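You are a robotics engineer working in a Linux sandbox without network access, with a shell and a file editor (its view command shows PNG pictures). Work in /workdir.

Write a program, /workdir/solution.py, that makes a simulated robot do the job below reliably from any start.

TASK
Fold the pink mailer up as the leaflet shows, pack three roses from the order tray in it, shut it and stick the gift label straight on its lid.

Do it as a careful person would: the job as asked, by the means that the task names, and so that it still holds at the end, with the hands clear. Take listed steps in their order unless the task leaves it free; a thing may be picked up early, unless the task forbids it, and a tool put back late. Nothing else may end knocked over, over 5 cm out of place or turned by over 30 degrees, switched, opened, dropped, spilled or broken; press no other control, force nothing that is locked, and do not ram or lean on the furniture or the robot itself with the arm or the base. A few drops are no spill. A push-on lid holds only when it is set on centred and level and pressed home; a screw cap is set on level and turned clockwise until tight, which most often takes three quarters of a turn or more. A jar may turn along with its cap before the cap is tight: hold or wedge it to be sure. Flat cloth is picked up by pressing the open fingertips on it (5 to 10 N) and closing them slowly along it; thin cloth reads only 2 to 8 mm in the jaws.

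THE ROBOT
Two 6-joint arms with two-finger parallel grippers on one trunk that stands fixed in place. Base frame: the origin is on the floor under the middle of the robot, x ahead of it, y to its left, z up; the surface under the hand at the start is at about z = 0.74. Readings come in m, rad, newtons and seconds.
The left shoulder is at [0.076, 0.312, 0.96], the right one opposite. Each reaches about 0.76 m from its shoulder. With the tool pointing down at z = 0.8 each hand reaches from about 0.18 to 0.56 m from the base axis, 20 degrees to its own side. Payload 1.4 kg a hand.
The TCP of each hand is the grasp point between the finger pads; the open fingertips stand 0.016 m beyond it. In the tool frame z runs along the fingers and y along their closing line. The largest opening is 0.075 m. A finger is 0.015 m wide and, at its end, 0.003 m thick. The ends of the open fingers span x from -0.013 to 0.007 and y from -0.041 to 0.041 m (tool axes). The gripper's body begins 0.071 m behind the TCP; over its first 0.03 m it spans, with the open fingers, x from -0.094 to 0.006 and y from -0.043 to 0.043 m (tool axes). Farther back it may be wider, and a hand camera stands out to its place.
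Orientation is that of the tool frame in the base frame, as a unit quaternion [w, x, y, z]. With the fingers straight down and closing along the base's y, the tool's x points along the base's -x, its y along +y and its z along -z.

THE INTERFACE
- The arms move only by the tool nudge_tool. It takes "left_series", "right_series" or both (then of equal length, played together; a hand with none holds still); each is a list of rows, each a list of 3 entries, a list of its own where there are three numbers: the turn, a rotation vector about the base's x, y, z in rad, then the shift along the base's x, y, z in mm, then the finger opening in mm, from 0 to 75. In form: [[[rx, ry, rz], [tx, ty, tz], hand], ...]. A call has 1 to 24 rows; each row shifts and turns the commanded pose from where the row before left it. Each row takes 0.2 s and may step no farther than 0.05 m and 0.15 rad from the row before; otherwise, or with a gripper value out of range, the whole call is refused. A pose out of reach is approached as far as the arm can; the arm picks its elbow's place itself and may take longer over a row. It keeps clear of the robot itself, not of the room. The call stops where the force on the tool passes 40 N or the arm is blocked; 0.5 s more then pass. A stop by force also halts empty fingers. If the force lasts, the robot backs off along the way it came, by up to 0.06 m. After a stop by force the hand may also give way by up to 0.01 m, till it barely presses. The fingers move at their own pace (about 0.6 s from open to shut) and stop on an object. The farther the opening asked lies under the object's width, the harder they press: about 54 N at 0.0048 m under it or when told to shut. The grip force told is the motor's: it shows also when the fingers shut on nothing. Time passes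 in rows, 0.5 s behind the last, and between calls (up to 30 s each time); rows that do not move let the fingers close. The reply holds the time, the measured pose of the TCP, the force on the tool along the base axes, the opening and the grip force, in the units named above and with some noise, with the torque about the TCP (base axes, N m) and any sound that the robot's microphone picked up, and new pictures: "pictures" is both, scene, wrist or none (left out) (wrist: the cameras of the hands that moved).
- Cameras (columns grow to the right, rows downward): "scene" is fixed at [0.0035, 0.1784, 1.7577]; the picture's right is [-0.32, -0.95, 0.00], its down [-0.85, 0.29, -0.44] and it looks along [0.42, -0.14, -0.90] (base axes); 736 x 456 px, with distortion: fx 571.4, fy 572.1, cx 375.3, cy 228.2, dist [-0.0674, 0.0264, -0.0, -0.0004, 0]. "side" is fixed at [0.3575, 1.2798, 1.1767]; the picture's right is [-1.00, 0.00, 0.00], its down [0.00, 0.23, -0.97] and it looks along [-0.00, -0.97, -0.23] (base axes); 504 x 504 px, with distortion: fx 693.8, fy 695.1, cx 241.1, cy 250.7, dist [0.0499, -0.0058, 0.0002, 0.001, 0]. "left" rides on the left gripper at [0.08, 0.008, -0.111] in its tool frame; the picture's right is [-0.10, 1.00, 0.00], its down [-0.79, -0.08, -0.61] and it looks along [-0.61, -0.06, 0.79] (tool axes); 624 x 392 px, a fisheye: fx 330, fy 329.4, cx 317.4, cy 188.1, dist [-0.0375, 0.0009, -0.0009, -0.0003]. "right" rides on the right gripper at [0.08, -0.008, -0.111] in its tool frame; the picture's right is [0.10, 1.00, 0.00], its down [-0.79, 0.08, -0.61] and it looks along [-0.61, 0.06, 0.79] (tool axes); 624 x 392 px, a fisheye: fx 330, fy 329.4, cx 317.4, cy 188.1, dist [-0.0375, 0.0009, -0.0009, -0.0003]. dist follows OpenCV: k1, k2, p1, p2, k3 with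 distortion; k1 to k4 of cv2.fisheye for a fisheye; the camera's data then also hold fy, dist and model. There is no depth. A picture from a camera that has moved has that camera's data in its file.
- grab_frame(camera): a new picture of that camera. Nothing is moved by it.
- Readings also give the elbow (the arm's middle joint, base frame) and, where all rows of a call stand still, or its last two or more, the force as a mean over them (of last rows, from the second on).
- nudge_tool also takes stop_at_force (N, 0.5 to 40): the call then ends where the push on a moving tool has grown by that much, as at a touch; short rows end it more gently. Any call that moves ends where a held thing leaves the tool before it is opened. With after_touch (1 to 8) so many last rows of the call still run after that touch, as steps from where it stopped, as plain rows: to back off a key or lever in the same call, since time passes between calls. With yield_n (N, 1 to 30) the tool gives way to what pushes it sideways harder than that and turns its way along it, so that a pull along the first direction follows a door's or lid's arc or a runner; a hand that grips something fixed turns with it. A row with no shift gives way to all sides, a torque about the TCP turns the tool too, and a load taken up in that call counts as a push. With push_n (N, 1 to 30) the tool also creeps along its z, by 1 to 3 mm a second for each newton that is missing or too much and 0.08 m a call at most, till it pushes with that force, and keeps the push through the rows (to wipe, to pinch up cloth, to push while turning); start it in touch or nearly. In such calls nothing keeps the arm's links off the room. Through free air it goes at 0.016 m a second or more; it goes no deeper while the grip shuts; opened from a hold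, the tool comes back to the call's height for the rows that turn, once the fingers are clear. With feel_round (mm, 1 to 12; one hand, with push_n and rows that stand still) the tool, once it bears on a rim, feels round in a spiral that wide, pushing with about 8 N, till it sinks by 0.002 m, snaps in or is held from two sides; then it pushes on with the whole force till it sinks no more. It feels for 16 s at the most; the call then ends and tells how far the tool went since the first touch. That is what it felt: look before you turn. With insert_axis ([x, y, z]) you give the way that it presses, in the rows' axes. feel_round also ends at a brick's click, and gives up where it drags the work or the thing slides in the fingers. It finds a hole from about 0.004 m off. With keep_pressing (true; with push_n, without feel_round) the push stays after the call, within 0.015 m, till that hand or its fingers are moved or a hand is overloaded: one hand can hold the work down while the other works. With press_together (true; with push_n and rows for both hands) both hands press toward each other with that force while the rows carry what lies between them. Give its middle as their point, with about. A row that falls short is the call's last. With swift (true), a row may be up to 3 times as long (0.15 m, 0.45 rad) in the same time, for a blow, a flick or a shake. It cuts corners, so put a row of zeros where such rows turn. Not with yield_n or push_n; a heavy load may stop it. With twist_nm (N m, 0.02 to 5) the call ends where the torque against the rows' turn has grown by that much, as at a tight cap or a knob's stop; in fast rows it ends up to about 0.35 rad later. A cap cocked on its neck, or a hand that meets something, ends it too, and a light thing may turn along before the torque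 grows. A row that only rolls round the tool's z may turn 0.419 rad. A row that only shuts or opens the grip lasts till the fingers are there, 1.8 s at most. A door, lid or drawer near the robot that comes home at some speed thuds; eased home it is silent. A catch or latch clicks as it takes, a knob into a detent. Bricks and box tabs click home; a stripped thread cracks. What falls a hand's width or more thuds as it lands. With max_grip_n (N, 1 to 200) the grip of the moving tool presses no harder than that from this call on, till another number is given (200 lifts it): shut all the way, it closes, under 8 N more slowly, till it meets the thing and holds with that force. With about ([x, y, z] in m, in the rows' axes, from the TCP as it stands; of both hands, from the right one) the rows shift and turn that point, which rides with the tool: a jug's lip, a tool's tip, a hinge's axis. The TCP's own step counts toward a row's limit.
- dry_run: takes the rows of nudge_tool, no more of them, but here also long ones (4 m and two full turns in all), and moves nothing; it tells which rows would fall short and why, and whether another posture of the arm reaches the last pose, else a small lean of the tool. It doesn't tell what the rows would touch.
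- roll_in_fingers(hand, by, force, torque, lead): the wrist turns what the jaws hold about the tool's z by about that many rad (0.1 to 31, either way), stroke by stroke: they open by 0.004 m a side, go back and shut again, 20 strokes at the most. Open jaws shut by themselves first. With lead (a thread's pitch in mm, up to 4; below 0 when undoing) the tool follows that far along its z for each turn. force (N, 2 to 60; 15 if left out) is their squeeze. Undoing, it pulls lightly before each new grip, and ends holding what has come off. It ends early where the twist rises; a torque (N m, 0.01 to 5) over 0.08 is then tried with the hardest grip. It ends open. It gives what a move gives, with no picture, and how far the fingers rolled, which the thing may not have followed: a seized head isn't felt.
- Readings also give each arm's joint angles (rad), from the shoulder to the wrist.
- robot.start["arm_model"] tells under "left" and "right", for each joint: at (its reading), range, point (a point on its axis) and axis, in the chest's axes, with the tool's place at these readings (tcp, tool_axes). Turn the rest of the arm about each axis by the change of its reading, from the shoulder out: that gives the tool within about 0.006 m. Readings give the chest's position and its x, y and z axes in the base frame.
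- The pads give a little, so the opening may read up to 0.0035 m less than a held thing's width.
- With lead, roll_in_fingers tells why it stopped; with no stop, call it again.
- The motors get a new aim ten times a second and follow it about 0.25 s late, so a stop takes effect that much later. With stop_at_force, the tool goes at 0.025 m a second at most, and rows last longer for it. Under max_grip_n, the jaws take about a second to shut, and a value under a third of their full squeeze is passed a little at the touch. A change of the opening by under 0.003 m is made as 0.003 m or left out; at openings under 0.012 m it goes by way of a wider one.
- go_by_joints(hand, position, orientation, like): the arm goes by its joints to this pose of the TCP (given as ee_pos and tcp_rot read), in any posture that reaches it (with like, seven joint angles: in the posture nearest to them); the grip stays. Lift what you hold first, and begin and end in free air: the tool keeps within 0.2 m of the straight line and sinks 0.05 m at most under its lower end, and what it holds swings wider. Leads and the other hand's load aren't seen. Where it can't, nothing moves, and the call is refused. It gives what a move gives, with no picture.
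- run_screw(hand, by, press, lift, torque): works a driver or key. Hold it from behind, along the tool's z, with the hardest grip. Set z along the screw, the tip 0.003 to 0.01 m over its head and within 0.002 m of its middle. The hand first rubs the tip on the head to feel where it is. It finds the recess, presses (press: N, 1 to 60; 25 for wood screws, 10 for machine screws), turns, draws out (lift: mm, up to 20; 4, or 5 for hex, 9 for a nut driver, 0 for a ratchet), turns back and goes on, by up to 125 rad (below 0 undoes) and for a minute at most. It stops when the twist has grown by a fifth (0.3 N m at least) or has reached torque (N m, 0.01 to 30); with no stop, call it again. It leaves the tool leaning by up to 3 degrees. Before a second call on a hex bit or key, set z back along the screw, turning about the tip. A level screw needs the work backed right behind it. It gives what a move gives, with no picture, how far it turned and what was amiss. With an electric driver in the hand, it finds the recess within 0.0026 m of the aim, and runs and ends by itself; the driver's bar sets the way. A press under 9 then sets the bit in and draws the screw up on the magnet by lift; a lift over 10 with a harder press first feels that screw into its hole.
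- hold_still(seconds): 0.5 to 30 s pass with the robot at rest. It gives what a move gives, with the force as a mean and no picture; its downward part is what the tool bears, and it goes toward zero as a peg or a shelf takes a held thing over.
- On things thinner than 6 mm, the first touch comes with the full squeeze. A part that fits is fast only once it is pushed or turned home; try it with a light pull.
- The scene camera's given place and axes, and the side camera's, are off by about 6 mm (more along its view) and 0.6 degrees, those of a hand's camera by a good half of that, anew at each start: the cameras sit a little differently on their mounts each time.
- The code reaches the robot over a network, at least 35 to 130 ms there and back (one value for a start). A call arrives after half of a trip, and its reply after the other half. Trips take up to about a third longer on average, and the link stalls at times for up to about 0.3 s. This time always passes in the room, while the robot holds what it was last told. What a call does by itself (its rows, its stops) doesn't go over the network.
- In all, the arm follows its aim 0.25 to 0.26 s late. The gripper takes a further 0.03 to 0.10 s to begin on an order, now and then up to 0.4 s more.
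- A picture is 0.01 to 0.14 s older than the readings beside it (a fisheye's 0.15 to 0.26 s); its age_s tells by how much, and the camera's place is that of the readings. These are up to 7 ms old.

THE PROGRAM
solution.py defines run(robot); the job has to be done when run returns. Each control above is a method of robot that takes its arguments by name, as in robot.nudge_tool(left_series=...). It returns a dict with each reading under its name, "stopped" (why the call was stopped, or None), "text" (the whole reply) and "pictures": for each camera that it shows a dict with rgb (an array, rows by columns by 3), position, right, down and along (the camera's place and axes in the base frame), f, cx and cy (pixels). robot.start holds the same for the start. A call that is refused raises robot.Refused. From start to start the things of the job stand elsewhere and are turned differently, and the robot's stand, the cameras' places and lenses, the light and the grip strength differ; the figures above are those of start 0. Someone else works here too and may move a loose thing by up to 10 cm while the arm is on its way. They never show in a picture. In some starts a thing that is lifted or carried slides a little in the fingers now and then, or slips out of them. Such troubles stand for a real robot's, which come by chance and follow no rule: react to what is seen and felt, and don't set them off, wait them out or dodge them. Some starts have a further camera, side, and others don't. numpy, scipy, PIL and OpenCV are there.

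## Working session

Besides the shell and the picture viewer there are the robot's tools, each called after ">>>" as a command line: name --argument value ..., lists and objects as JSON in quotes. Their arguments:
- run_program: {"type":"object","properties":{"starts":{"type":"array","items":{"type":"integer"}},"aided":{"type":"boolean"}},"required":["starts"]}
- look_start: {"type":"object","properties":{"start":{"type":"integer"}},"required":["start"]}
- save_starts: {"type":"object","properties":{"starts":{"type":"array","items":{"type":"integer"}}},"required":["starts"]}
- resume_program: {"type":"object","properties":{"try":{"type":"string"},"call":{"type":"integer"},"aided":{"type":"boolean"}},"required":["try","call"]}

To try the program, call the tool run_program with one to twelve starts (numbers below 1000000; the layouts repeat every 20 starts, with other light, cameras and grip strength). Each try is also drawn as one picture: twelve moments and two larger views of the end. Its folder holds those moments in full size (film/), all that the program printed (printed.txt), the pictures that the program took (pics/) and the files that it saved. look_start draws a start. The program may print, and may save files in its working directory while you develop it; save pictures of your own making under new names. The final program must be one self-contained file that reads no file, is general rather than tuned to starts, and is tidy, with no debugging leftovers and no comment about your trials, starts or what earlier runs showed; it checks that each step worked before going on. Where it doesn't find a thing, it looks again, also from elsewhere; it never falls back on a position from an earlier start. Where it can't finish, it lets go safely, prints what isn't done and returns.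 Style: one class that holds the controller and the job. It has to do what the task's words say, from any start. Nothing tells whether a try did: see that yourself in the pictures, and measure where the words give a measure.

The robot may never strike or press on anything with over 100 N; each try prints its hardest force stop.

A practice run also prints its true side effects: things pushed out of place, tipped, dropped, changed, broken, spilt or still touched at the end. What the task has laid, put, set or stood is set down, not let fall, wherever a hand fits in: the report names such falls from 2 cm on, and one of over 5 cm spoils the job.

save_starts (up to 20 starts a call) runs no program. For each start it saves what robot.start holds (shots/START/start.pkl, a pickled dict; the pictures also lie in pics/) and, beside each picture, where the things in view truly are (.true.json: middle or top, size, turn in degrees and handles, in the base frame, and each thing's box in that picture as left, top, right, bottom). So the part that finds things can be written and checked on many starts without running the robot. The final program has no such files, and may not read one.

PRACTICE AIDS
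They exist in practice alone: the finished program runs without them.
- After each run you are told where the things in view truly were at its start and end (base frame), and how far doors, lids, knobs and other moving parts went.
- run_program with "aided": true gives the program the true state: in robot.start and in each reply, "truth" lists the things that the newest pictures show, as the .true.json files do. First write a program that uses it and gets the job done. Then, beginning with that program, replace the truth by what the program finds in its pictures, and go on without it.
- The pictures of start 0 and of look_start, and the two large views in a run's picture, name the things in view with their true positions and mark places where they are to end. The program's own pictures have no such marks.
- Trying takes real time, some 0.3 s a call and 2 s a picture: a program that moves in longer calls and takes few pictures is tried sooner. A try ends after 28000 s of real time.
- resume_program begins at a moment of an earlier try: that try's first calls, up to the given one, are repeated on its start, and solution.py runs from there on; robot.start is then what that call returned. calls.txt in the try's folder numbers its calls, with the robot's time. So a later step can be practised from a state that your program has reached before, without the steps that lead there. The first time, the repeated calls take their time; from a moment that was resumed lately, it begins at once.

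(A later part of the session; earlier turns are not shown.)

View /workdir/tmp/sc0.png

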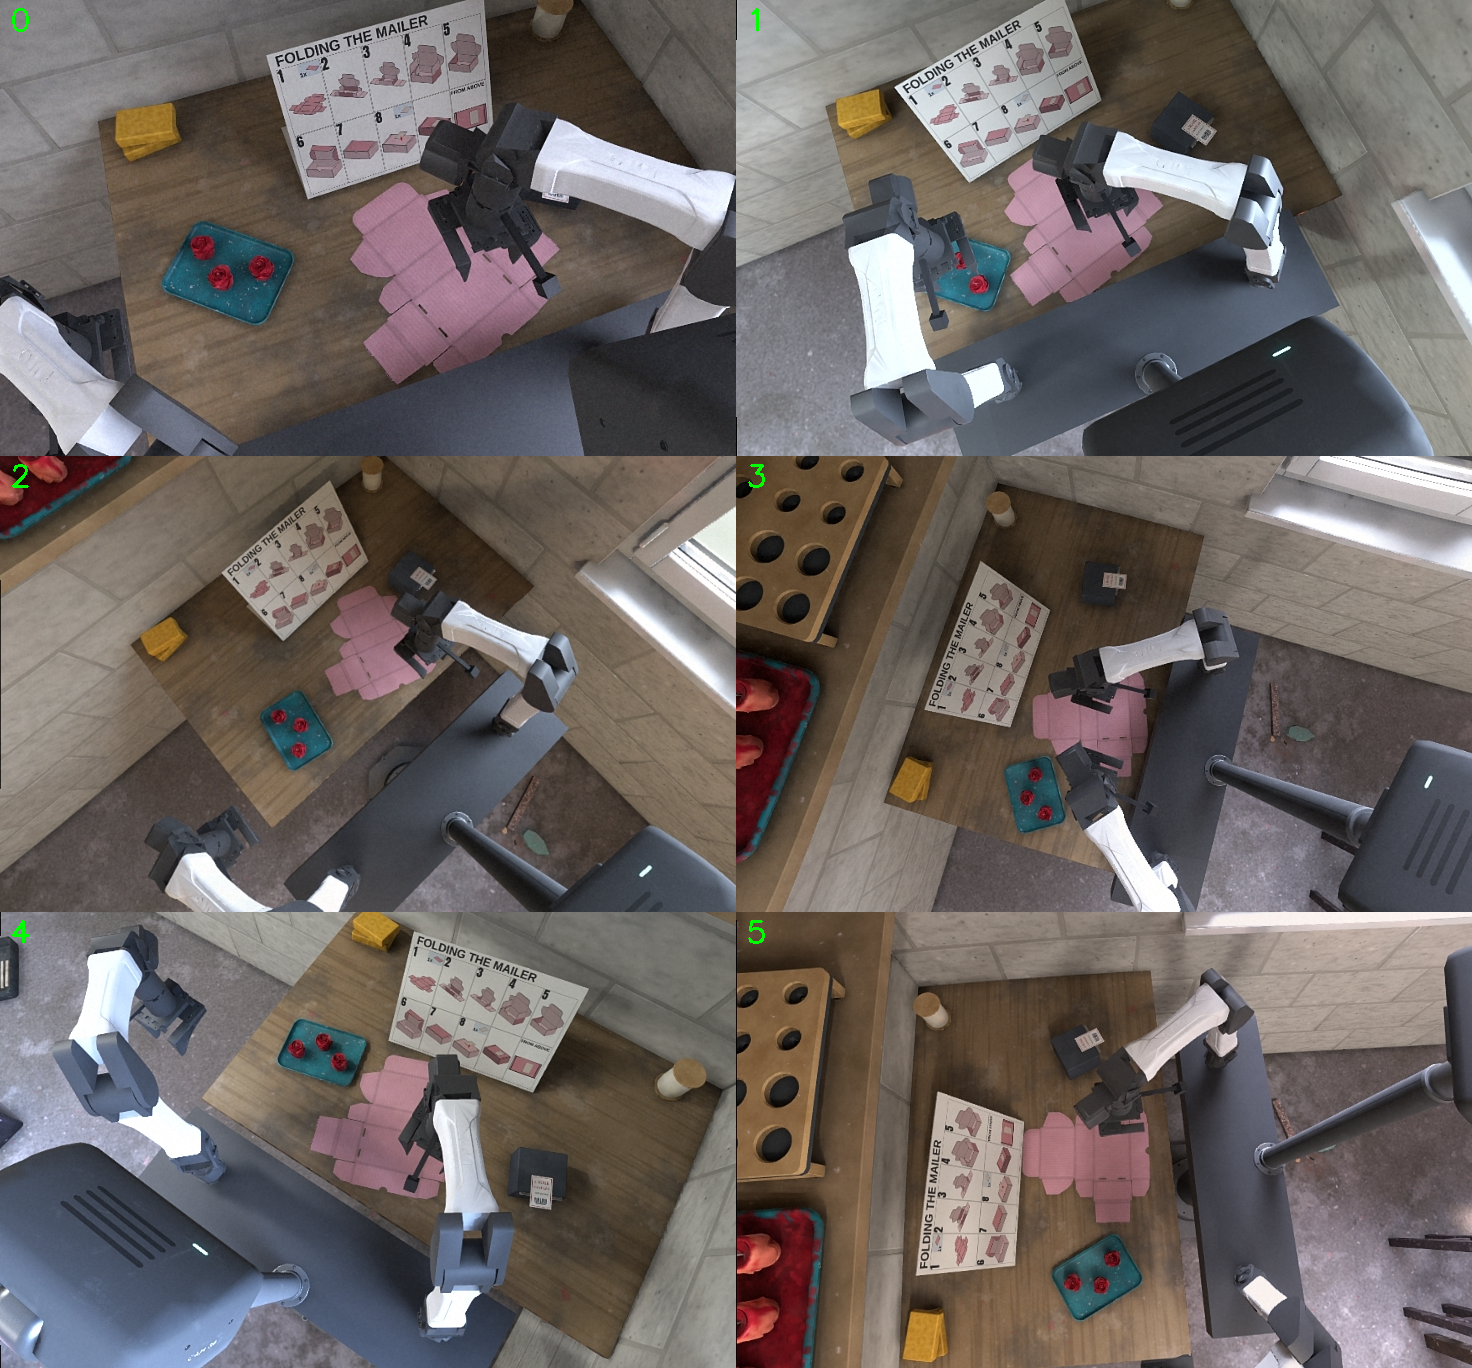

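View /workdir/tmp/sc6.png

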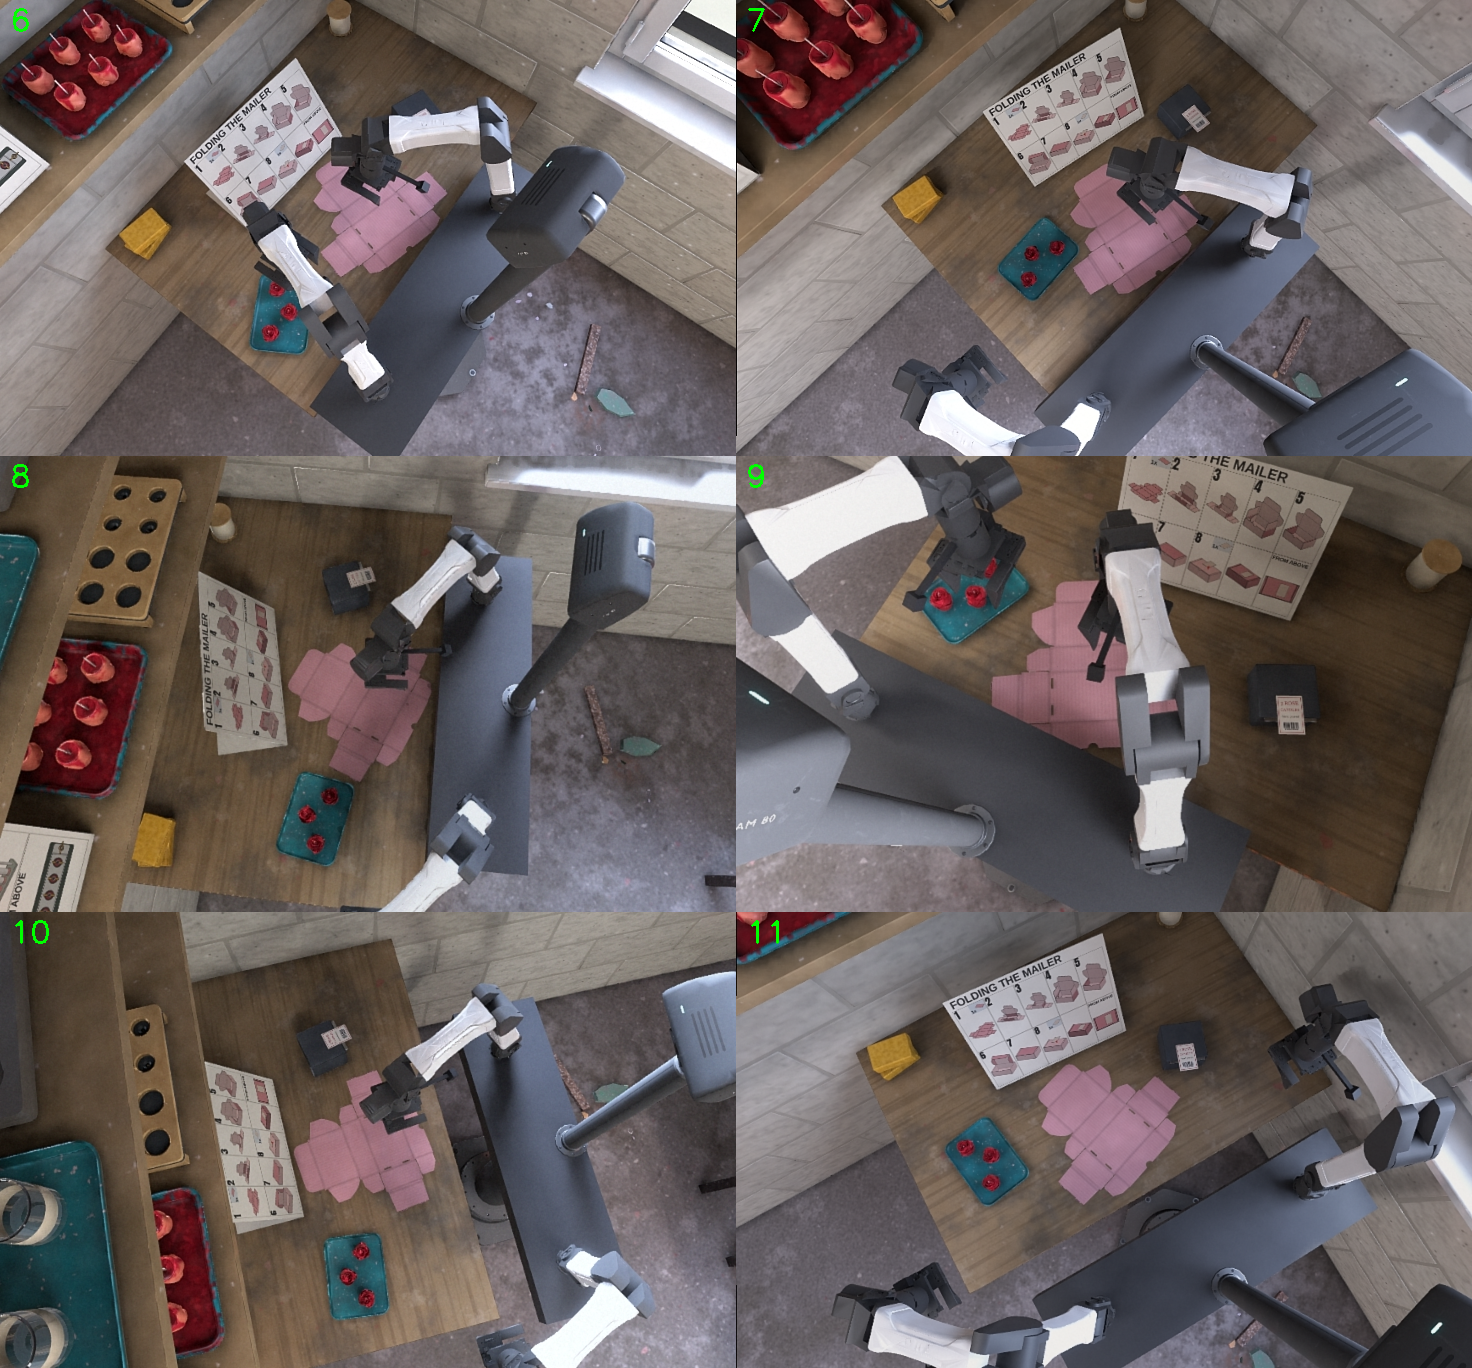

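View /workdir/tmp/sc12.png

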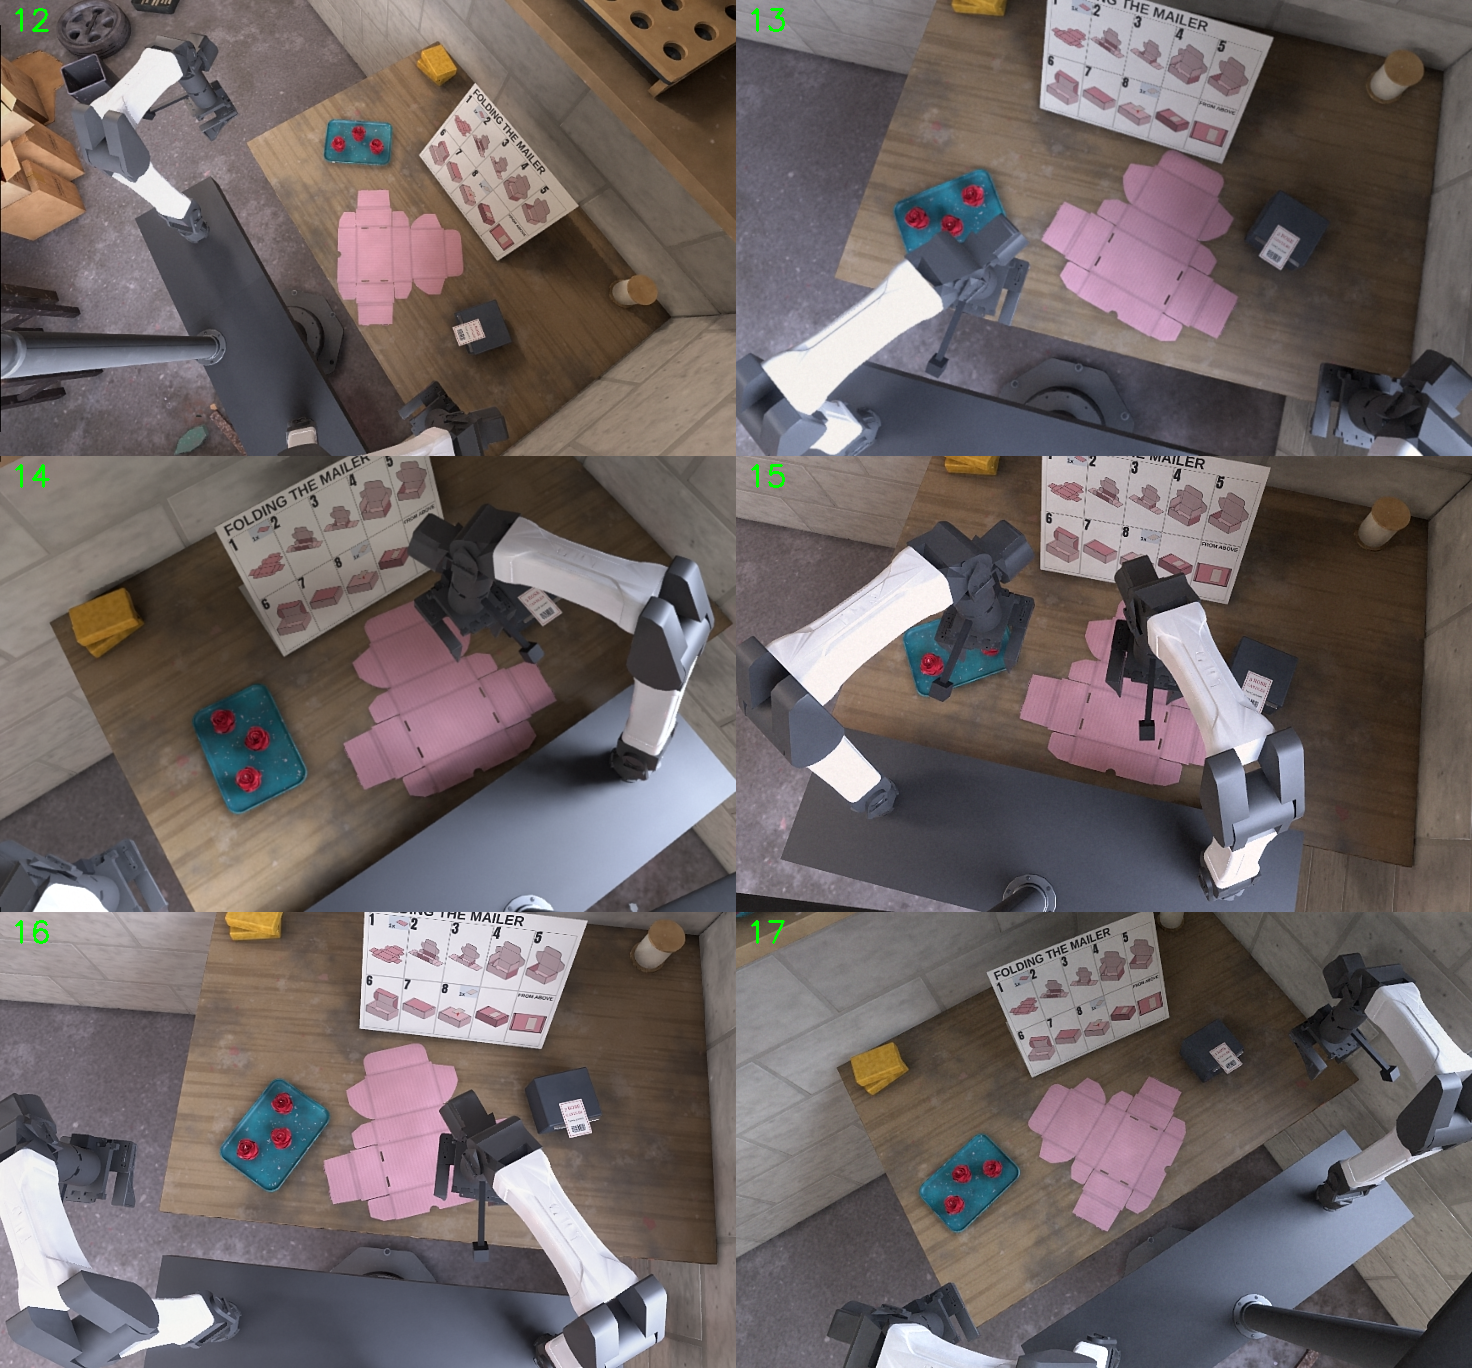

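```bash
cd /workdir; cat > tmp/tab.py <<'E'
import pickle, json, glob, numpy as np
names=set()
for i in range(20):
    s=pickle.load(open(f'shots/{i}/start.pkl','rb'))
    T={}
    R=[]
    for f in glob.glob(f'shots/{i}/pics/*.true.json'):
        for t in json.load(open(f))['things']:
            if t['name']=='rose':
                if t['centre'] not in R: R.append(t['centre'])
            T[t['name']]=t; names.add(t['name'])
    m=T['pink mailer']; l=T.get('gift label')
    print(i,m['centre'],m['size'],m['yaw'],'| label',l and (l['centre'],l['yaw'],l['size']),'| roses',[r[:2] for r in R],list(s['pictures']))
    print('    ',s['left_ee_pos'],s['right_ee_pos'],s['chest position'],s['pictures']['scene']['position'],s['pictures']['scene']['f'],s['arm_model']['left']['point'][0], s['pictures']['left']['f'], s['pictures']['left']['rgb'].shape)
print(names)
E
python3 tmp/tab.py; python3 -c "
import json
for t in json.load(open('shots/12/pics/000_scene.true.json'))['things']: print(t)
"; python3 -c "import mujoco" ; python3 -c "import matplotlib"; python3 -c "import torch"; python3 -c "import numba"; which gcc g++ cc clang; python3 -c "import cv2,scipy,numpy;print(cv2.__version__,scipy.__version__,numpy.__version__)"
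```

```text
0 [0.305, -0.104, 0.741] [0.176, 0.108, 0.003] -70.0 | label ([0.432, -0.339, 0.815], -123.0, [0.05, 0.075, 0.0]) | roses [[0.549, 0.34], [0.47, 0.244], [0.476, 0.32]] ['scene', 'right', 'left', 'side']
     [0.2489, 0.4804, 0.9791] [0.2584, -0.0816, 1.0073] [-0.0, -0.0001, 0.9599] [0.0035 0.1784 1.7577] 571.4 [0.06, 0.3, -0.0409] 330.0 (392, 624, 3)
1 [0.3, 0.02, 0.741] [0.176, 0.108, 0.003] -75.0 | label ([0.436, -0.343, 0.815], -60.0, [0.05, 0.075, 0.0]) | roses [[0.296, 0.306], [0.37, 0.325], [0.376, 0.401]] ['scene', 'right', 'left', 'side']
     [0.2756, 0.282, 1.0028] [0.2701, -0.0232, 0.9887] [0.0, 0.0001, 0.96] [0.086  0.0446 1.7828] 421.2 [0.06, 0.3, -0.0409] 330.0 (392, 624, 3)
2 [0.458, -0.218, 0.741] [0.176, 0.108, 0.003] -107.0 | label ([0.563, -0.477, 0.815], -81.0, [0.05, 0.075, 0.0]) | roses [[0.418, 0.192], [0.472, 0.139], [0.541, 0.172]] ['scene', 'right', 'left', 'side']
     [0.2865, 0.4215, 0.9523] [0.3138, -0.2378, 0.955] [0.0001, 0.0001, 0.96] [0.2274 0.0458 1.8251] 336.9 [0.06, 0.3, -0.0409] 330.0 (392, 624, 3)
3 [0.298, -0.082, 0.741] [0.176, 0.108, 0.003] -71.0 | label ([0.41, -0.498, 0.815], -81.0, [0.05, 0.075, 0.0]) | roses [[0.484, 0.173], [0.49, 0.249], [0.42, 0.279]] ['scene', 'right', 'left', 'side']
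     [0.258, 0.0916, 1.0045] [0.3084, -0.1209, 0.9561] [-0.0, -0.0002, 0.9599] [ 0.3037 -0.0378  1.8091] 320.4 [0.06, 0.3, -0.0409] 330.0 (392, 624, 3)
4 [0.355, -0.01, 0.741] [0.176, 0.108, 0.003] -70.0 | label ([0.436, -0.37, 0.815], -67.0, [0.05, 0.075, 0.0]) | roses [[0.48, 0.237], [0.508, 0.308], [0.451, 0.358]] ['scene', 'right', 'left', 'side']
     [0.234, 0.4948, 0.9992] [0.3155, -0.1024, 0.9562] [0.0001, 0.0002, 0.9599] [ 0.0779 -0.1547  1.8045] 429.1 [0.06, 0.3, -0.0409] 330.0 (392, 624, 3)
5 [0.375, -0.074, 0.741] [0.176, 0.108, 0.003] -93.0 | label ([0.42, -0.405, 0.815], -66.0, [0.05, 0.075, 0.0]) | roses [[0.431, 0.299], [0.396, 0.232], [0.507, 0.288]] ['scene', 'right', 'left', 'side']
     [0.2507, 0.4741, 0.9975] [0.3106, -0.1157, 0.9779] [-0.0001, 0.0, 0.9599] [0.3932 0.1485 1.8338] 374.1 [0.06, 0.3, -0.0409] 330.0 (392, 624, 3)
6 [0.313, -0.101, 0.741] [0.176, 0.108, 0.003] -105.0 | label ([0.389, -0.422, 0.815], -111.0, [0.05, 0.075, 0.0]) | roses [[0.439, 0.246], [0.37, 0.277], [0.376, 0.353]] ['scene', 'right', 'left', 'side']
     [0.3483, 0.1864, 0.9557] [0.3169, -0.1029, 0.9764] [0.0001, 0.0, 0.96] [0.0406 0.3255 2.1013] 488.3 [0.06, 0.3, -0.0409] 330.0 (392, 624, 3)
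7 [0.29, -0.092, 0.741] [0.176, 0.108, 0.003] -101.0 | label ([0.434, -0.478, 0.815], -96.0, [0.05, 0.075, 0.0]) | roses [[0.49, 0.16], [0.45, 0.095], [0.441, 0.219]] ['scene', 'right', 'left', 'side']
     [0.2766, 0.441, 0.9515] [0.297, -0.1515, 1.0217] [0.0, 0.0001, 0.9597] [0.2659 0.0604 1.8564] 369.1 [0.06, 0.3, -0.0409] 330.0 (392, 624, 3)
8 [0.316, 0.025, 0.741] [0.176, 0.108, 0.003] -112.0 | label ([0.408, -0.345, 0.815], -66.0, [0.05, 0.075, 0.0]) | roses [[0.421, 0.285], [0.442, 0.407], [0.475, 0.338]] ['scene', 'right', 'left', 'side']
     [0.2553, 0.587, 0.9556] [0.2686, -0.0206, 0.9563] [0.0002, 0.0001, 0.96] [0.2861 0.4521 2.2124] 542.5 [0.06, 0.3, -0.0409] 330.0 (392, 624, 3)
9 [0.29, -0.06, 0.741] [0.176, 0.108, 0.003] -62.0 | label ([0.401, -0.432, 0.815], -65.0, [0.05, 0.075, 0.0]) | roses [[0.375, 0.263], [0.336, 0.328], [0.449, 0.277]] ['scene', 'right', 'left', 'side']
     [0.2984, 0.1504, 1.0002] [0.3197, -0.0934, 0.9556] [-0.0001, 0.0, 0.96] [ 0.0359 -0.2344  1.7571] 509.5 [0.06, 0.3, -0.0409] 330.0 (392, 624, 3)
10 [0.426, -0.151, 0.741] [0.176, 0.108, 0.003] -83.0 | label ([0.499, -0.465, 0.815], -78.0, [0.05, 0.075, 0.0]) | roses [[0.622, 0.2], [0.586, 0.267], [0.571, 0.144]] ['scene', 'right', 'left', 'side']
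     [0.2767, 0.4439, 1.0158] [0.3555, -0.1685, 0.9554] [0.0002, -0.0, 0.96] [0.5429 0.181  2.1983] 516.6 [0.06, 0.3, -0.0409] 330.0 (392, 624, 3)
11 [0.418, 0.038, 0.741] [0.176, 0.108, 0.003] -71.0 | label ([0.516, -0.229, 0.815], -112.0, [0.05, 0.075, 0.0]) | roses [[0.551, 0.377], [0.483, 0.411], [0.606, 0.43]] ['scene', 'right', 'left', 'side']
     [0.245, 0.595, 0.9571] [0.3023, -0.3914, 0.9534] [0.0002, 0.0001, 0.9599] [0.2534 0.1569 1.8741] 403.5 [0.06, 0.3, -0.0409] 330.0 (392, 624, 3)
12 [0.456, 0.0, 0.741] [0.176, 0.108, 0.003] -122.0 | label ([0.543, -0.332, 0.815], -106.0, [0.05, 0.075, 0.0]) | roses [[0.553, 0.367], [0.652, 0.292], [0.629, 0.365]] ['scene', 'right', 'left', 'side']
     [0.2301, 0.4965, 0.982] [0.2864, -0.4215, 0.9527] [-0.0001, -0.0, 0.9599] [ 0.3196 -0.2196  1.8345] 368.1 [0.06, 0.3, -0.0409] 330.0 (392, 624, 3)
13 [0.475, -0.11, 0.741] [0.176, 0.108, 0.003] -105.0 | label ([0.571, -0.368, 0.815], -110.0, [0.05, 0.075, 0.0]) | roses [[0.462, 0.287], [0.46, 0.363], [0.535, 0.263]] ['scene', 'right', 'left', 'side']
     [0.3078, 0.1236, 0.9568] [0.2722, -0.4493, 1.0041] [0.0001, 0.0, 0.96] [ 0.312  -0.0996  1.826 ] 527.0 [0.06, 0.3, -0.0409] 330.0 (392, 624, 3)
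14 [0.304, -0.122, 0.741] [0.176, 0.108, 0.003] -99.0 | label ([0.388, -0.384, 0.815], -88.0, [0.05, 0.075, 0.0]) | roses [[0.54, 0.246], [0.416, 0.259], [0.473, 0.209]] ['scene', 'right', 'left', 'side']
     [0.2664, 0.4599, 0.9797] [0.3531, -0.1724, 0.956] [0.0, -0.0, 0.9603] [0.1312 0.1581 1.8038] 566.3 [0.06, 0.3, -0.0409] 330.0 (392, 624, 3)
15 [0.311, -0.086, 0.741] [0.176, 0.108, 0.003] -92.0 | label ([0.405, -0.322, 0.815], -101.0, [0.05, 0.075, 0.0]) | roses [[0.402, 0.22], [0.405, 0.296], [0.334, 0.323]] ['scene', 'right', 'left', 'side']
     [0.302, 0.1416, 0.9893] [0.3131, -0.1077, 0.9559] [-0.0, 0.0, 0.9601] [ 0.0957 -0.0967  1.7467] 505.6 [0.06, 0.3, -0.0409] 330.0 (392, 624, 3)
16 [0.413, -0.046, 0.741] [0.176, 0.108, 0.003] -71.0 | label ([0.519, -0.353, 0.815], -72.0, [0.05, 0.075, 0.0]) | roses [[0.428, 0.258], [0.396, 0.327], [0.504, 0.265]] ['scene', 'right', 'left', 'side']
     [0.2452, 0.4904, 0.9862] [0.3128, -0.1131, 0.956] [0.0, -0.0, 0.9599] [0.2101 0.0332 1.8172] 503.9 [0.06, 0.3, -0.0409] 330.0 (392, 624, 3)
17 [0.417, 0.001, 0.741] [0.176, 0.108, 0.003] -61.0 | label ([0.474, -0.327, 0.815], -88.0, [0.05, 0.075, 0.0]) | roses [[0.578, 0.388], [0.521, 0.438], [0.55, 0.317]] ['scene', 'right', 'left', 'side']
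     [0.2196, 0.5072, 0.9769] [0.2929, -0.4094, 0.9822] [-0.0, -0.0001, 0.9599] [0.1751 0.2086 1.822 ] 442.3 [0.06, 0.3, -0.0409] 330.0 (392, 624, 3)
18 [0.405, -0.107, 0.741] [0.176, 0.108, 0.003] -96.0 | label ([0.505, -0.383, 0.815], -83.0, [0.05, 0.075, 0.0]) | roses [[0.407, 0.222], [0.451, 0.285], [0.524, 0.264]] ['scene', 'right', 'left', 'side']
     [0.3101, 0.1193, 0.9564] [0.3543, -0.1694, 0.9553] [-0.0, 0.0, 0.9599] [0.7079 0.0831 1.7198] 435.1 [0.06, 0.3, -0.0409] 330.0 (392, 624, 3)
19 [0.29, -0.017, 0.741] [0.176, 0.108, 0.003] -62.0 | label ([0.402, -0.279, 0.815], -98.0, [0.05, 0.075, 0.0]) | roses [[0.492, 0.405], [0.51, 0.282], [0.458, 0.337]] ['scene', 'right', 'left', 'side']
     [0.356, 0.2995, 0.9559] [0.266, -0.0565, 0.9558] [-0.0, 0.0, 0.9601] [ 0.0458 -0.0903  1.7196] 571.4 [0.06, 0.3, -0.0409] 330.0 (392, 624, 3)
{'pink mailer right inner wall', 'pink mailer right outer wall', 'pink mailer left front ear', 'pink mailer back wall', 'gift label', 'label feeder', 'order tray', 'pink mailer', 'pink mailer left outer wall', 'pink mailer right front ear', 'pink mailer inside', 'pink mailer left wall top', 'pink mailer right wall top', 'pink mailer left inner wall', 'pink mailer left back ear', 'pink mailer right back ear', 'pink mailer right lid wing', 'pink mailer front wall', 'rose', 'pink mailer lid'}
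{'name': 'pink mailer', 'centre': [0.456, 0.0, 0.741], 'size': [0.176, 0.108, 0.003], 'yaw': -122.0, 'tilt': 0, 'foot_top_z': [0.74, 0.743], 'box': [356, 226, 393, 283]}
{'name': 'rose', 'centre': [0.553, 0.367, 0.769], 'size': [0.045, 0.045, 0.05], 'yaw': 53.0, 'tilt': 0, 'foot_top_z': [0.744, 0.794], 'box': [331, 136, 346, 152]}
{'name': 'pink mailer inside', 'top': [0.459, -0.002, 0.743], 'size': [0.132, 0.081], 'yaw': -122.0}
{'name': 'rose', 'centre': [0.652, 0.292, 0.769], 'size': [0.045, 0.045, 0.05], 'yaw': -167.0, 'tilt': 0, 'foot_top_z': [0.744, 0.794], 'box': [370, 138, 384, 154]}
{'name': 'rose', 'centre': [0.629, 0.365, 0.769], 'size': [0.045, 0.045, 0.05], 'yaw': 123.0, 'tilt': 0, 'foot_top_z': [0.744, 0.794], 'box': [352, 126, 366, 142]}
{'name': 'gift label', 'centre': [0.543, -0.332, 0.815], 'size': [0.05, 0.075, 0.0], 'yaw': -106.0, 'tilt': 0, 'foot_top_z': [0.815, 0.816], 'box': [452, 319, 485, 346]}
{'name': 'pink mailer right inner wall', 'centre': [0.361, -0.153, 0.741], 'handles': [[0.35, -0.17, 0.741]], 'moves': 'turns', 'axis': [-0.85, 0.53, 0.0], 'pivot': [0.376, -0.129, 0.741], 'now': -0.0, 'shut_open': [90.0, 0.0], 'box': [357, 305, 393, 326]}
{'name': 'label feeder', 'centre': [0.587, -0.344, 0.777], 'size': [0.12, 0.118, 0.075], 'yaw': -106.0, 'tilt': 0, 'foot_top_z': [0.74, 0.815], 'box': [454, 299, 512, 355]}
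{'name': 'pink mailer right wall top', 'centre': [0.377, -0.126, 0.741], 'moves': 'turns', 'axis': [-0.85, 0.53, 0.0], 'pivot': [0.379, -0.123, 0.741], 'now': -0.0, 'shut_open': [90.0, 0.0], 'box': [357, 302, 393, 305]}
{'name': 'pink mailer right back ear', 'centre': [0.467, -0.135, 0.741], 'handles': [[0.455, -0.148, 0.741]], 'moves': 'turns', 'axis': [-0.85, 0.53, 0.0], 'pivot': [0.482, -0.116, 0.741], 'now': 0.0, 'shut_open': [90.0, 0.0], 'box': [394, 281, 412, 299]}
{'name': 'pink mailer right outer wall', 'centre': [0.394, -0.099, 0.741], 'moves': 'turns', 'axis': [-0.85, 0.53, 0.0], 'pivot': [0.409, -0.075, 0.741], 'now': 0.0, 'shut_open': [90.0, 0.0], 'box': [356, 283, 394, 303]}
{'name': 'pink mailer right lid wing', 'centre': [0.544, -0.169, 0.741], 'handles': [[0.543, -0.191, 0.741]], 'moves': 'turns', 'axis': [-0.85, 0.53, 0.0], 'pivot': [0.553, -0.15, 0.741], 'now': 0.0, 'shut_open': [90.0, 0.0], 'box': [413, 278, 445, 294]}
{'name': 'pink mailer right front ear', 'centre': [0.33, -0.049, 0.741], 'handles': [[0.323, -0.067, 0.741]], 'moves': 'turns', 'axis': [-0.85, 0.53, 0.0], 'pivot': [0.34, -0.028, 0.741], 'now': -0.0, 'shut_open': [90.0, 0.0], 'box': [338, 282, 356, 300]}
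4.12.0 1.16.1 2.3.5Traceback (most recent call last):
  File "<string>", line 1, in <module>
    import matplotlib
ModuleNotFoundError: No module named 'matplotlib'
Traceback (most recent call last):
  File "<string>", line 1, in <module>
    import torch
ModuleNotFoundError: No module named 'torch'
Traceback (most recent call last):
  File "<string>", line 1, in <module>
    import numba
ModuleNotFoundError: No module named 'numba'
which: no gcc in (/usr/local/sbin:/usr/local/bin:/usr/sbin:/usr/bin:/sbin:/bin)
which: no g++ in (/usr/local/sbin:/usr/local/bin:/usr/sbin:/usr/bin:/sbin:/bin)
which: no cc in (/usr/local/sbin:/usr/local/bin:/usr/sbin:/usr/bin:/sbin:/bin)
which: no clang in (/usr/local/sbin:/usr/local/bin:/usr/sbin:/usr/bin:/sbin:/bin)
```

View /workdir/tmp/a.png

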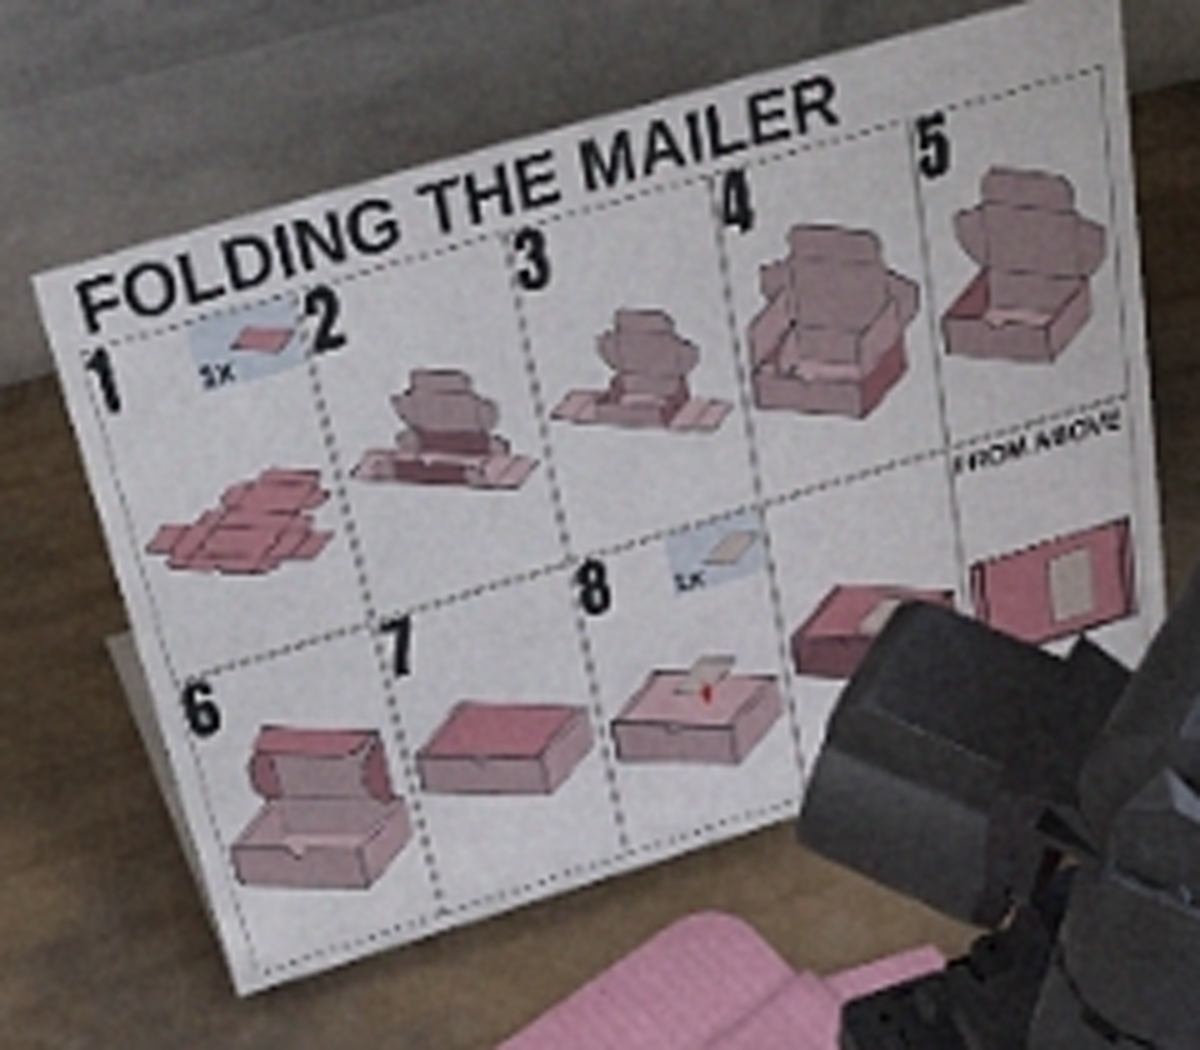

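View /workdir/tmp/b.png

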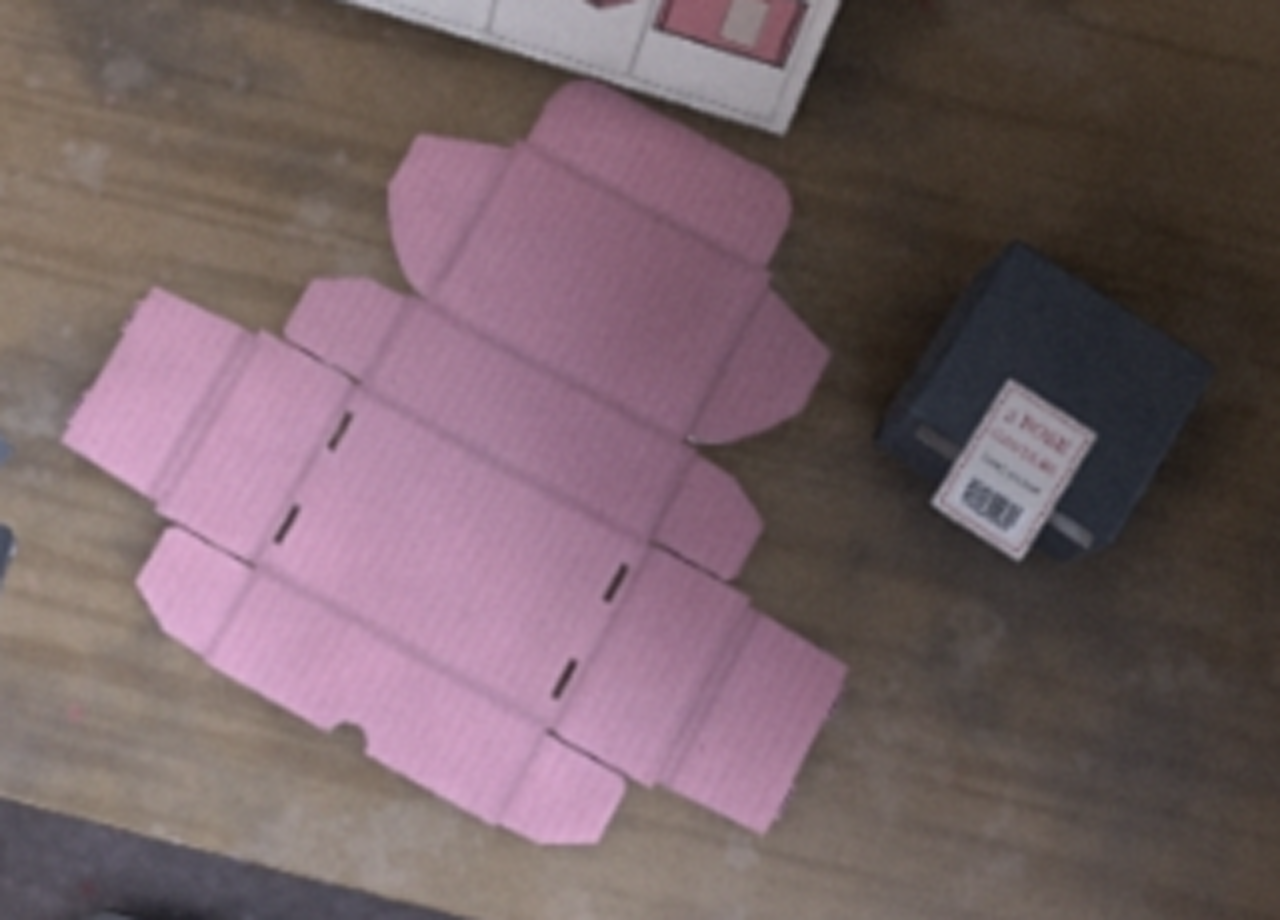

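```bash
cd /workdir; cat > tmp/geo.py <<'E'
import pickle, json, glob, numpy as np, collections
D=collections.defaultdict(list)
for i in range(20):
    T={}
    for f in glob.glob(f'shots/{i}/pics/*.true.json'):
        for t in json.load(open(f))['things']:
            T[t['name']]=t
    m=T['pink mailer']; a=np.radians(m['yaw']+90); c=np.array(m['centre'][:2])
    R=np.array([[np.cos(a),np.sin(a)],[-np.sin(a),np.cos(a)]])
    for n,t in T.items():
        if n.startswith('pink mailer '):
            for k in ('centre','pivot','top'):
                if k in t: D[n,k].append(R@(np.array(t[k][:2])-c))
            if 'handles' in t: D[n,'h'].append(R@(np.array(t['handles'][0][:2])-c))
    for n in ('order tray','label feeder','pink mailer lid'):
        if n in T: print(i,T[n])
for k in sorted(D): print(k,len(D[k]),np.round(np.mean(D[k],0)*1000,1))
from scipy.spatial.transform import Rotation as Ro
np.set_printoptions(precision=4,suppress=True)
for side in ('left','right'):
  A=[]
  for i in range(20):
    s=pickle.load(open(f'shots/{i}/start.pkl','rb'))
    m=s['arm_model'][side]
    P=np.array(m['point']);X=np.array(m['axis']);q=np.array(m['at']);tcp=np.array(m['tcp']);TA=np.array(m['tool_axes'])
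    q0=np.array([0,0,0,np.pi/2,np.pi/2,np.pi/2,0])
    for j in (6,5,4,3,1,0):
        R=Ro.from_rotvec(X[j]/np.linalg.norm(X[j])*(q0[j]-q[j])).as_matrix()
        for k in range(j+1,7):
            P[k]=R@(P[k]-P[j])+P[j]; X[k]=R@X[k]
        tcp=R@(tcp-P[j])+P[j]; TA=TA@R.T
    A.append(np.vstack([P,X,tcp,TA]))
  print(side);print(np.hstack([np.mean(A,0),np.std(A,0)]))
E
python3 tmp/geo.py
```

```text
1 {'name': 'order tray', 'centre': [0.353, 0.339, 0.746], 'size': [0.16, 0.22, 0.013], 'yaw': 140.0, 'tilt': 0, 'foot_top_z': [0.74, 0.753], 'box': [262, 14, 466, 192]}
6 {'name': 'order tray', 'centre': [0.389, 0.289, 0.746], 'size': [0.16, 0.22, 0.013], 'yaw': 31.0, 'tilt': 0, 'foot_top_z': [0.74, 0.753], 'box': [285, -20, 514, 191]}
7 {'name': 'pink mailer lid', 'centre': [0.45, -0.122, 0.741], 'moves': 'turns', 'axis': [-0.19, -0.98, 0.0], 'pivot': [0.399, -0.113, 0.741], 'now': -0.0, 'shut_open': [90.0, 0.0], 'box': [3, 199, 67, 255]}
9 {'name': 'pink mailer lid', 'centre': [0.434, 0.017, 0.741], 'moves': 'turns', 'axis': [0.47, -0.88, 0.0], 'pivot': [0.388, -0.007, 0.741], 'now': -0.0, 'shut_open': [90.0, 0.0], 'box': [174, 91, 303, 191]}
11 {'name': 'order tray', 'centre': [0.548, 0.398, 0.746], 'size': [0.16, 0.22, 0.013], 'yaw': 99.0, 'tilt': 0, 'foot_top_z': [0.74, 0.753], 'box': [133, 215, 269, 310]}
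11 {'name': 'label feeder', 'centre': [0.558, -0.246, 0.777], 'size': [0.12, 0.118, 0.075], 'yaw': -112.0, 'tilt': 0, 'foot_top_z': [0.74, 0.815], 'box': [-34, 230, 24, 302]}
12 {'name': 'label feeder', 'centre': [0.587, -0.344, 0.777], 'size': [0.12, 0.118, 0.075], 'yaw': -106.0, 'tilt': 0, 'foot_top_z': [0.74, 0.815], 'box': [-11, 233, 46, 297]}
13 {'name': 'order tray', 'centre': [0.48, 0.3, 0.746], 'size': [0.16, 0.22, 0.013], 'yaw': 37.0, 'tilt': 0, 'foot_top_z': [0.74, 0.753], 'box': [367, 66, 545, 230]}
14 {'name': 'pink mailer lid', 'centre': [0.466, -0.146, 0.741], 'moves': 'turns', 'axis': [-0.15, -0.99, 0.0], 'pivot': [0.414, -0.138, 0.741], 'now': -0.0, 'shut_open': [90.0, 0.0], 'box': [-9, 193, 52, 237]}
17 {'name': 'order tray', 'centre': [0.557, 0.383, 0.746], 'size': [0.16, 0.22, 0.013], 'yaw': -166.0, 'tilt': 0, 'foot_top_z': [0.74, 0.753], 'box': [243, 224, 344, 304]}
17 {'name': 'label feeder', 'centre': [0.52, -0.326, 0.777], 'size': [0.12, 0.118, 0.075], 'yaw': -88.0, 'tilt': 0, 'foot_top_z': [0.74, 0.815], 'box': [-14, 222, 43, 284]}
19 {'name': 'order tray', 'centre': [0.479, 0.34, 0.746], 'size': [0.16, 0.22, 0.013], 'yaw': 9.0, 'tilt': 0, 'foot_top_z': [0.74, 0.753], 'box': [254, 82, 451, 224]}
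('pink mailer back wall', 'centre') 16 [82.7 -0.2]
('pink mailer back wall', 'pivot') 16 [53.8  0. ]
('pink mailer front wall', 'centre') 18 [-82.3  -0.2]
('pink mailer front wall', 'pivot') 18 [-53.9  -0.2]
('pink mailer inside', 'top') 20 [ 3.9 -0.2]
('pink mailer left back ear', 'centre') 6 [ 81.1 108.8]
('pink mailer left back ear', 'h') 6 [ 77.1 126.9]
('pink mailer left back ear', 'pivot') 6 [83.1 84.9]
('pink mailer left front ear', 'centre') 12 [-81.2 108.4]
('pink mailer left front ear', 'h') 12 [-77.1 126.8]
('pink mailer left front ear', 'pivot') 12 [-83.3  84.8]
('pink mailer left inner wall', 'centre') 8 [1.000e-01 1.801e+02]
('pink mailer left inner wall', 'h') 8 [  0.3 200.2]
('pink mailer left inner wall', 'pivot') 8 [  0. 152.]
('pink mailer left outer wall', 'centre') 13 [1.000e-01 1.168e+02]
('pink mailer left outer wall', 'pivot') 13 [-0.  88.1]
('pink mailer left wall top', 'centre') 10 [1.000e-01 1.487e+02]
('pink mailer left wall top', 'pivot') 10 [1.000e-01 1.451e+02]
('pink mailer lid', 'centre') 3 [163.3   1. ]
('pink mailer lid', 'pivot') 3 [111.2   0.8]
('pink mailer right back ear', 'centre') 17 [  81.1 -108.7]
('pink mailer right back ear', 'h') 17 [  77.3 -126.9]
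('pink mailer right back ear', 'pivot') 17 [ 83.3 -85.1]
('pink mailer right front ear', 'centre') 19 [ -81.3 -108.6]
('pink mailer right front ear', 'h') 19 [ -77.4 -127. ]
('pink mailer right front ear', 'pivot') 19 [-83.4 -85.1]
('pink mailer right inner wall', 'centre') 18 [   0.  -180.3]
('pink mailer right inner wall', 'h') 18 [-1.000e-01 -2.005e+02]
('pink mailer right inner wall', 'pivot') 18 [-1.000e-01 -1.522e+02]
('pink mailer right lid wing', 'centre') 5 [164.5 -97.4]
('pink mailer right lid wing', 'h') 5 [ 175.4 -116.4]
('pink mailer right lid wing', 'pivot') 5 [161.9 -76.4]
('pink mailer right outer wall', 'centre') 19 [  -0.  -117.1]
('pink mailer right outer wall', 'pivot') 19 [ -0.1 -88.6]
('pink mailer right wall top', 'centre') 18 [  -0. -149.]
('pink mailer right wall top', 'pivot') 18 [-1.000e-01 -1.454e+02]
left
[[ 0.06    0.3    -0.0409  0.      0.      0.    ]
 [ 0.08    0.3    -0.      0.      0.      0.    ]
 [ 0.08    0.3    -0.      0.      0.      0.    ]
 [ 0.08    0.3     0.264   0.      0.      0.    ]
 [ 0.325   0.3     0.324   0.      0.      0.    ]
 [ 0.3645  0.3     0.25    0.      0.      0.    ]
 [ 0.325   0.3     0.2147  0.      0.      0.    ]
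 [ 0.      0.     -1.      0.      0.      0.    ]
 [-0.      1.      0.      0.0001  0.      0.    ]
 [ 0.      0.      0.      0.      0.      0.    ]
 [-0.      1.      0.      0.0001  0.      0.    ]
 [-0.      1.      0.      0.0001  0.      0.    ]
 [ 1.      0.     -0.      0.      0.0001  0.0001]
 [ 0.     -0.      1.      0.0001  0.0001  0.    ]
 [ 0.281   0.3     0.0837  0.      0.      0.    ]
 [-1.     -0.      0.      0.      0.0001  0.0001]
 [-0.      1.      0.      0.0001  0.      0.0001]
 [-0.      0.     -1.      0.0001  0.0001  0.    ]]
right
[[ 0.06   -0.3    -0.0409  0.      0.      0.    ]
 [ 0.08   -0.3    -0.      0.      0.      0.    ]
 [ 0.08   -0.3    -0.      0.      0.      0.    ]
 [ 0.08   -0.3     0.264   0.      0.      0.    ]
 [ 0.325  -0.3     0.324   0.      0.      0.    ]
 [ 0.3645 -0.3     0.25    0.      0.      0.    ]
 [ 0.325  -0.3     0.2147  0.      0.      0.    ]
 [ 0.      0.      1.      0.      0.      0.    ]
 [ 0.      1.      0.      0.0001  0.      0.    ]
 [ 0.      0.      0.      0.      0.      0.    ]
 [ 0.      1.      0.      0.0001  0.      0.    ]
 [ 0.      1.      0.      0.0001  0.      0.    ]
 [-1.      0.     -0.      0.      0.0001  0.0001]
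 [ 0.      0.     -1.      0.0001  0.0001  0.    ]
 [ 0.281  -0.3     0.0837  0.      0.      0.    ]
 [-1.      0.     -0.      0.      0.0001  0.0001]
 [ 0.      1.     -0.      0.0001  0.      0.0001]
 [ 0.      0.     -1.      0.0001  0.0001  0.    ]]
```

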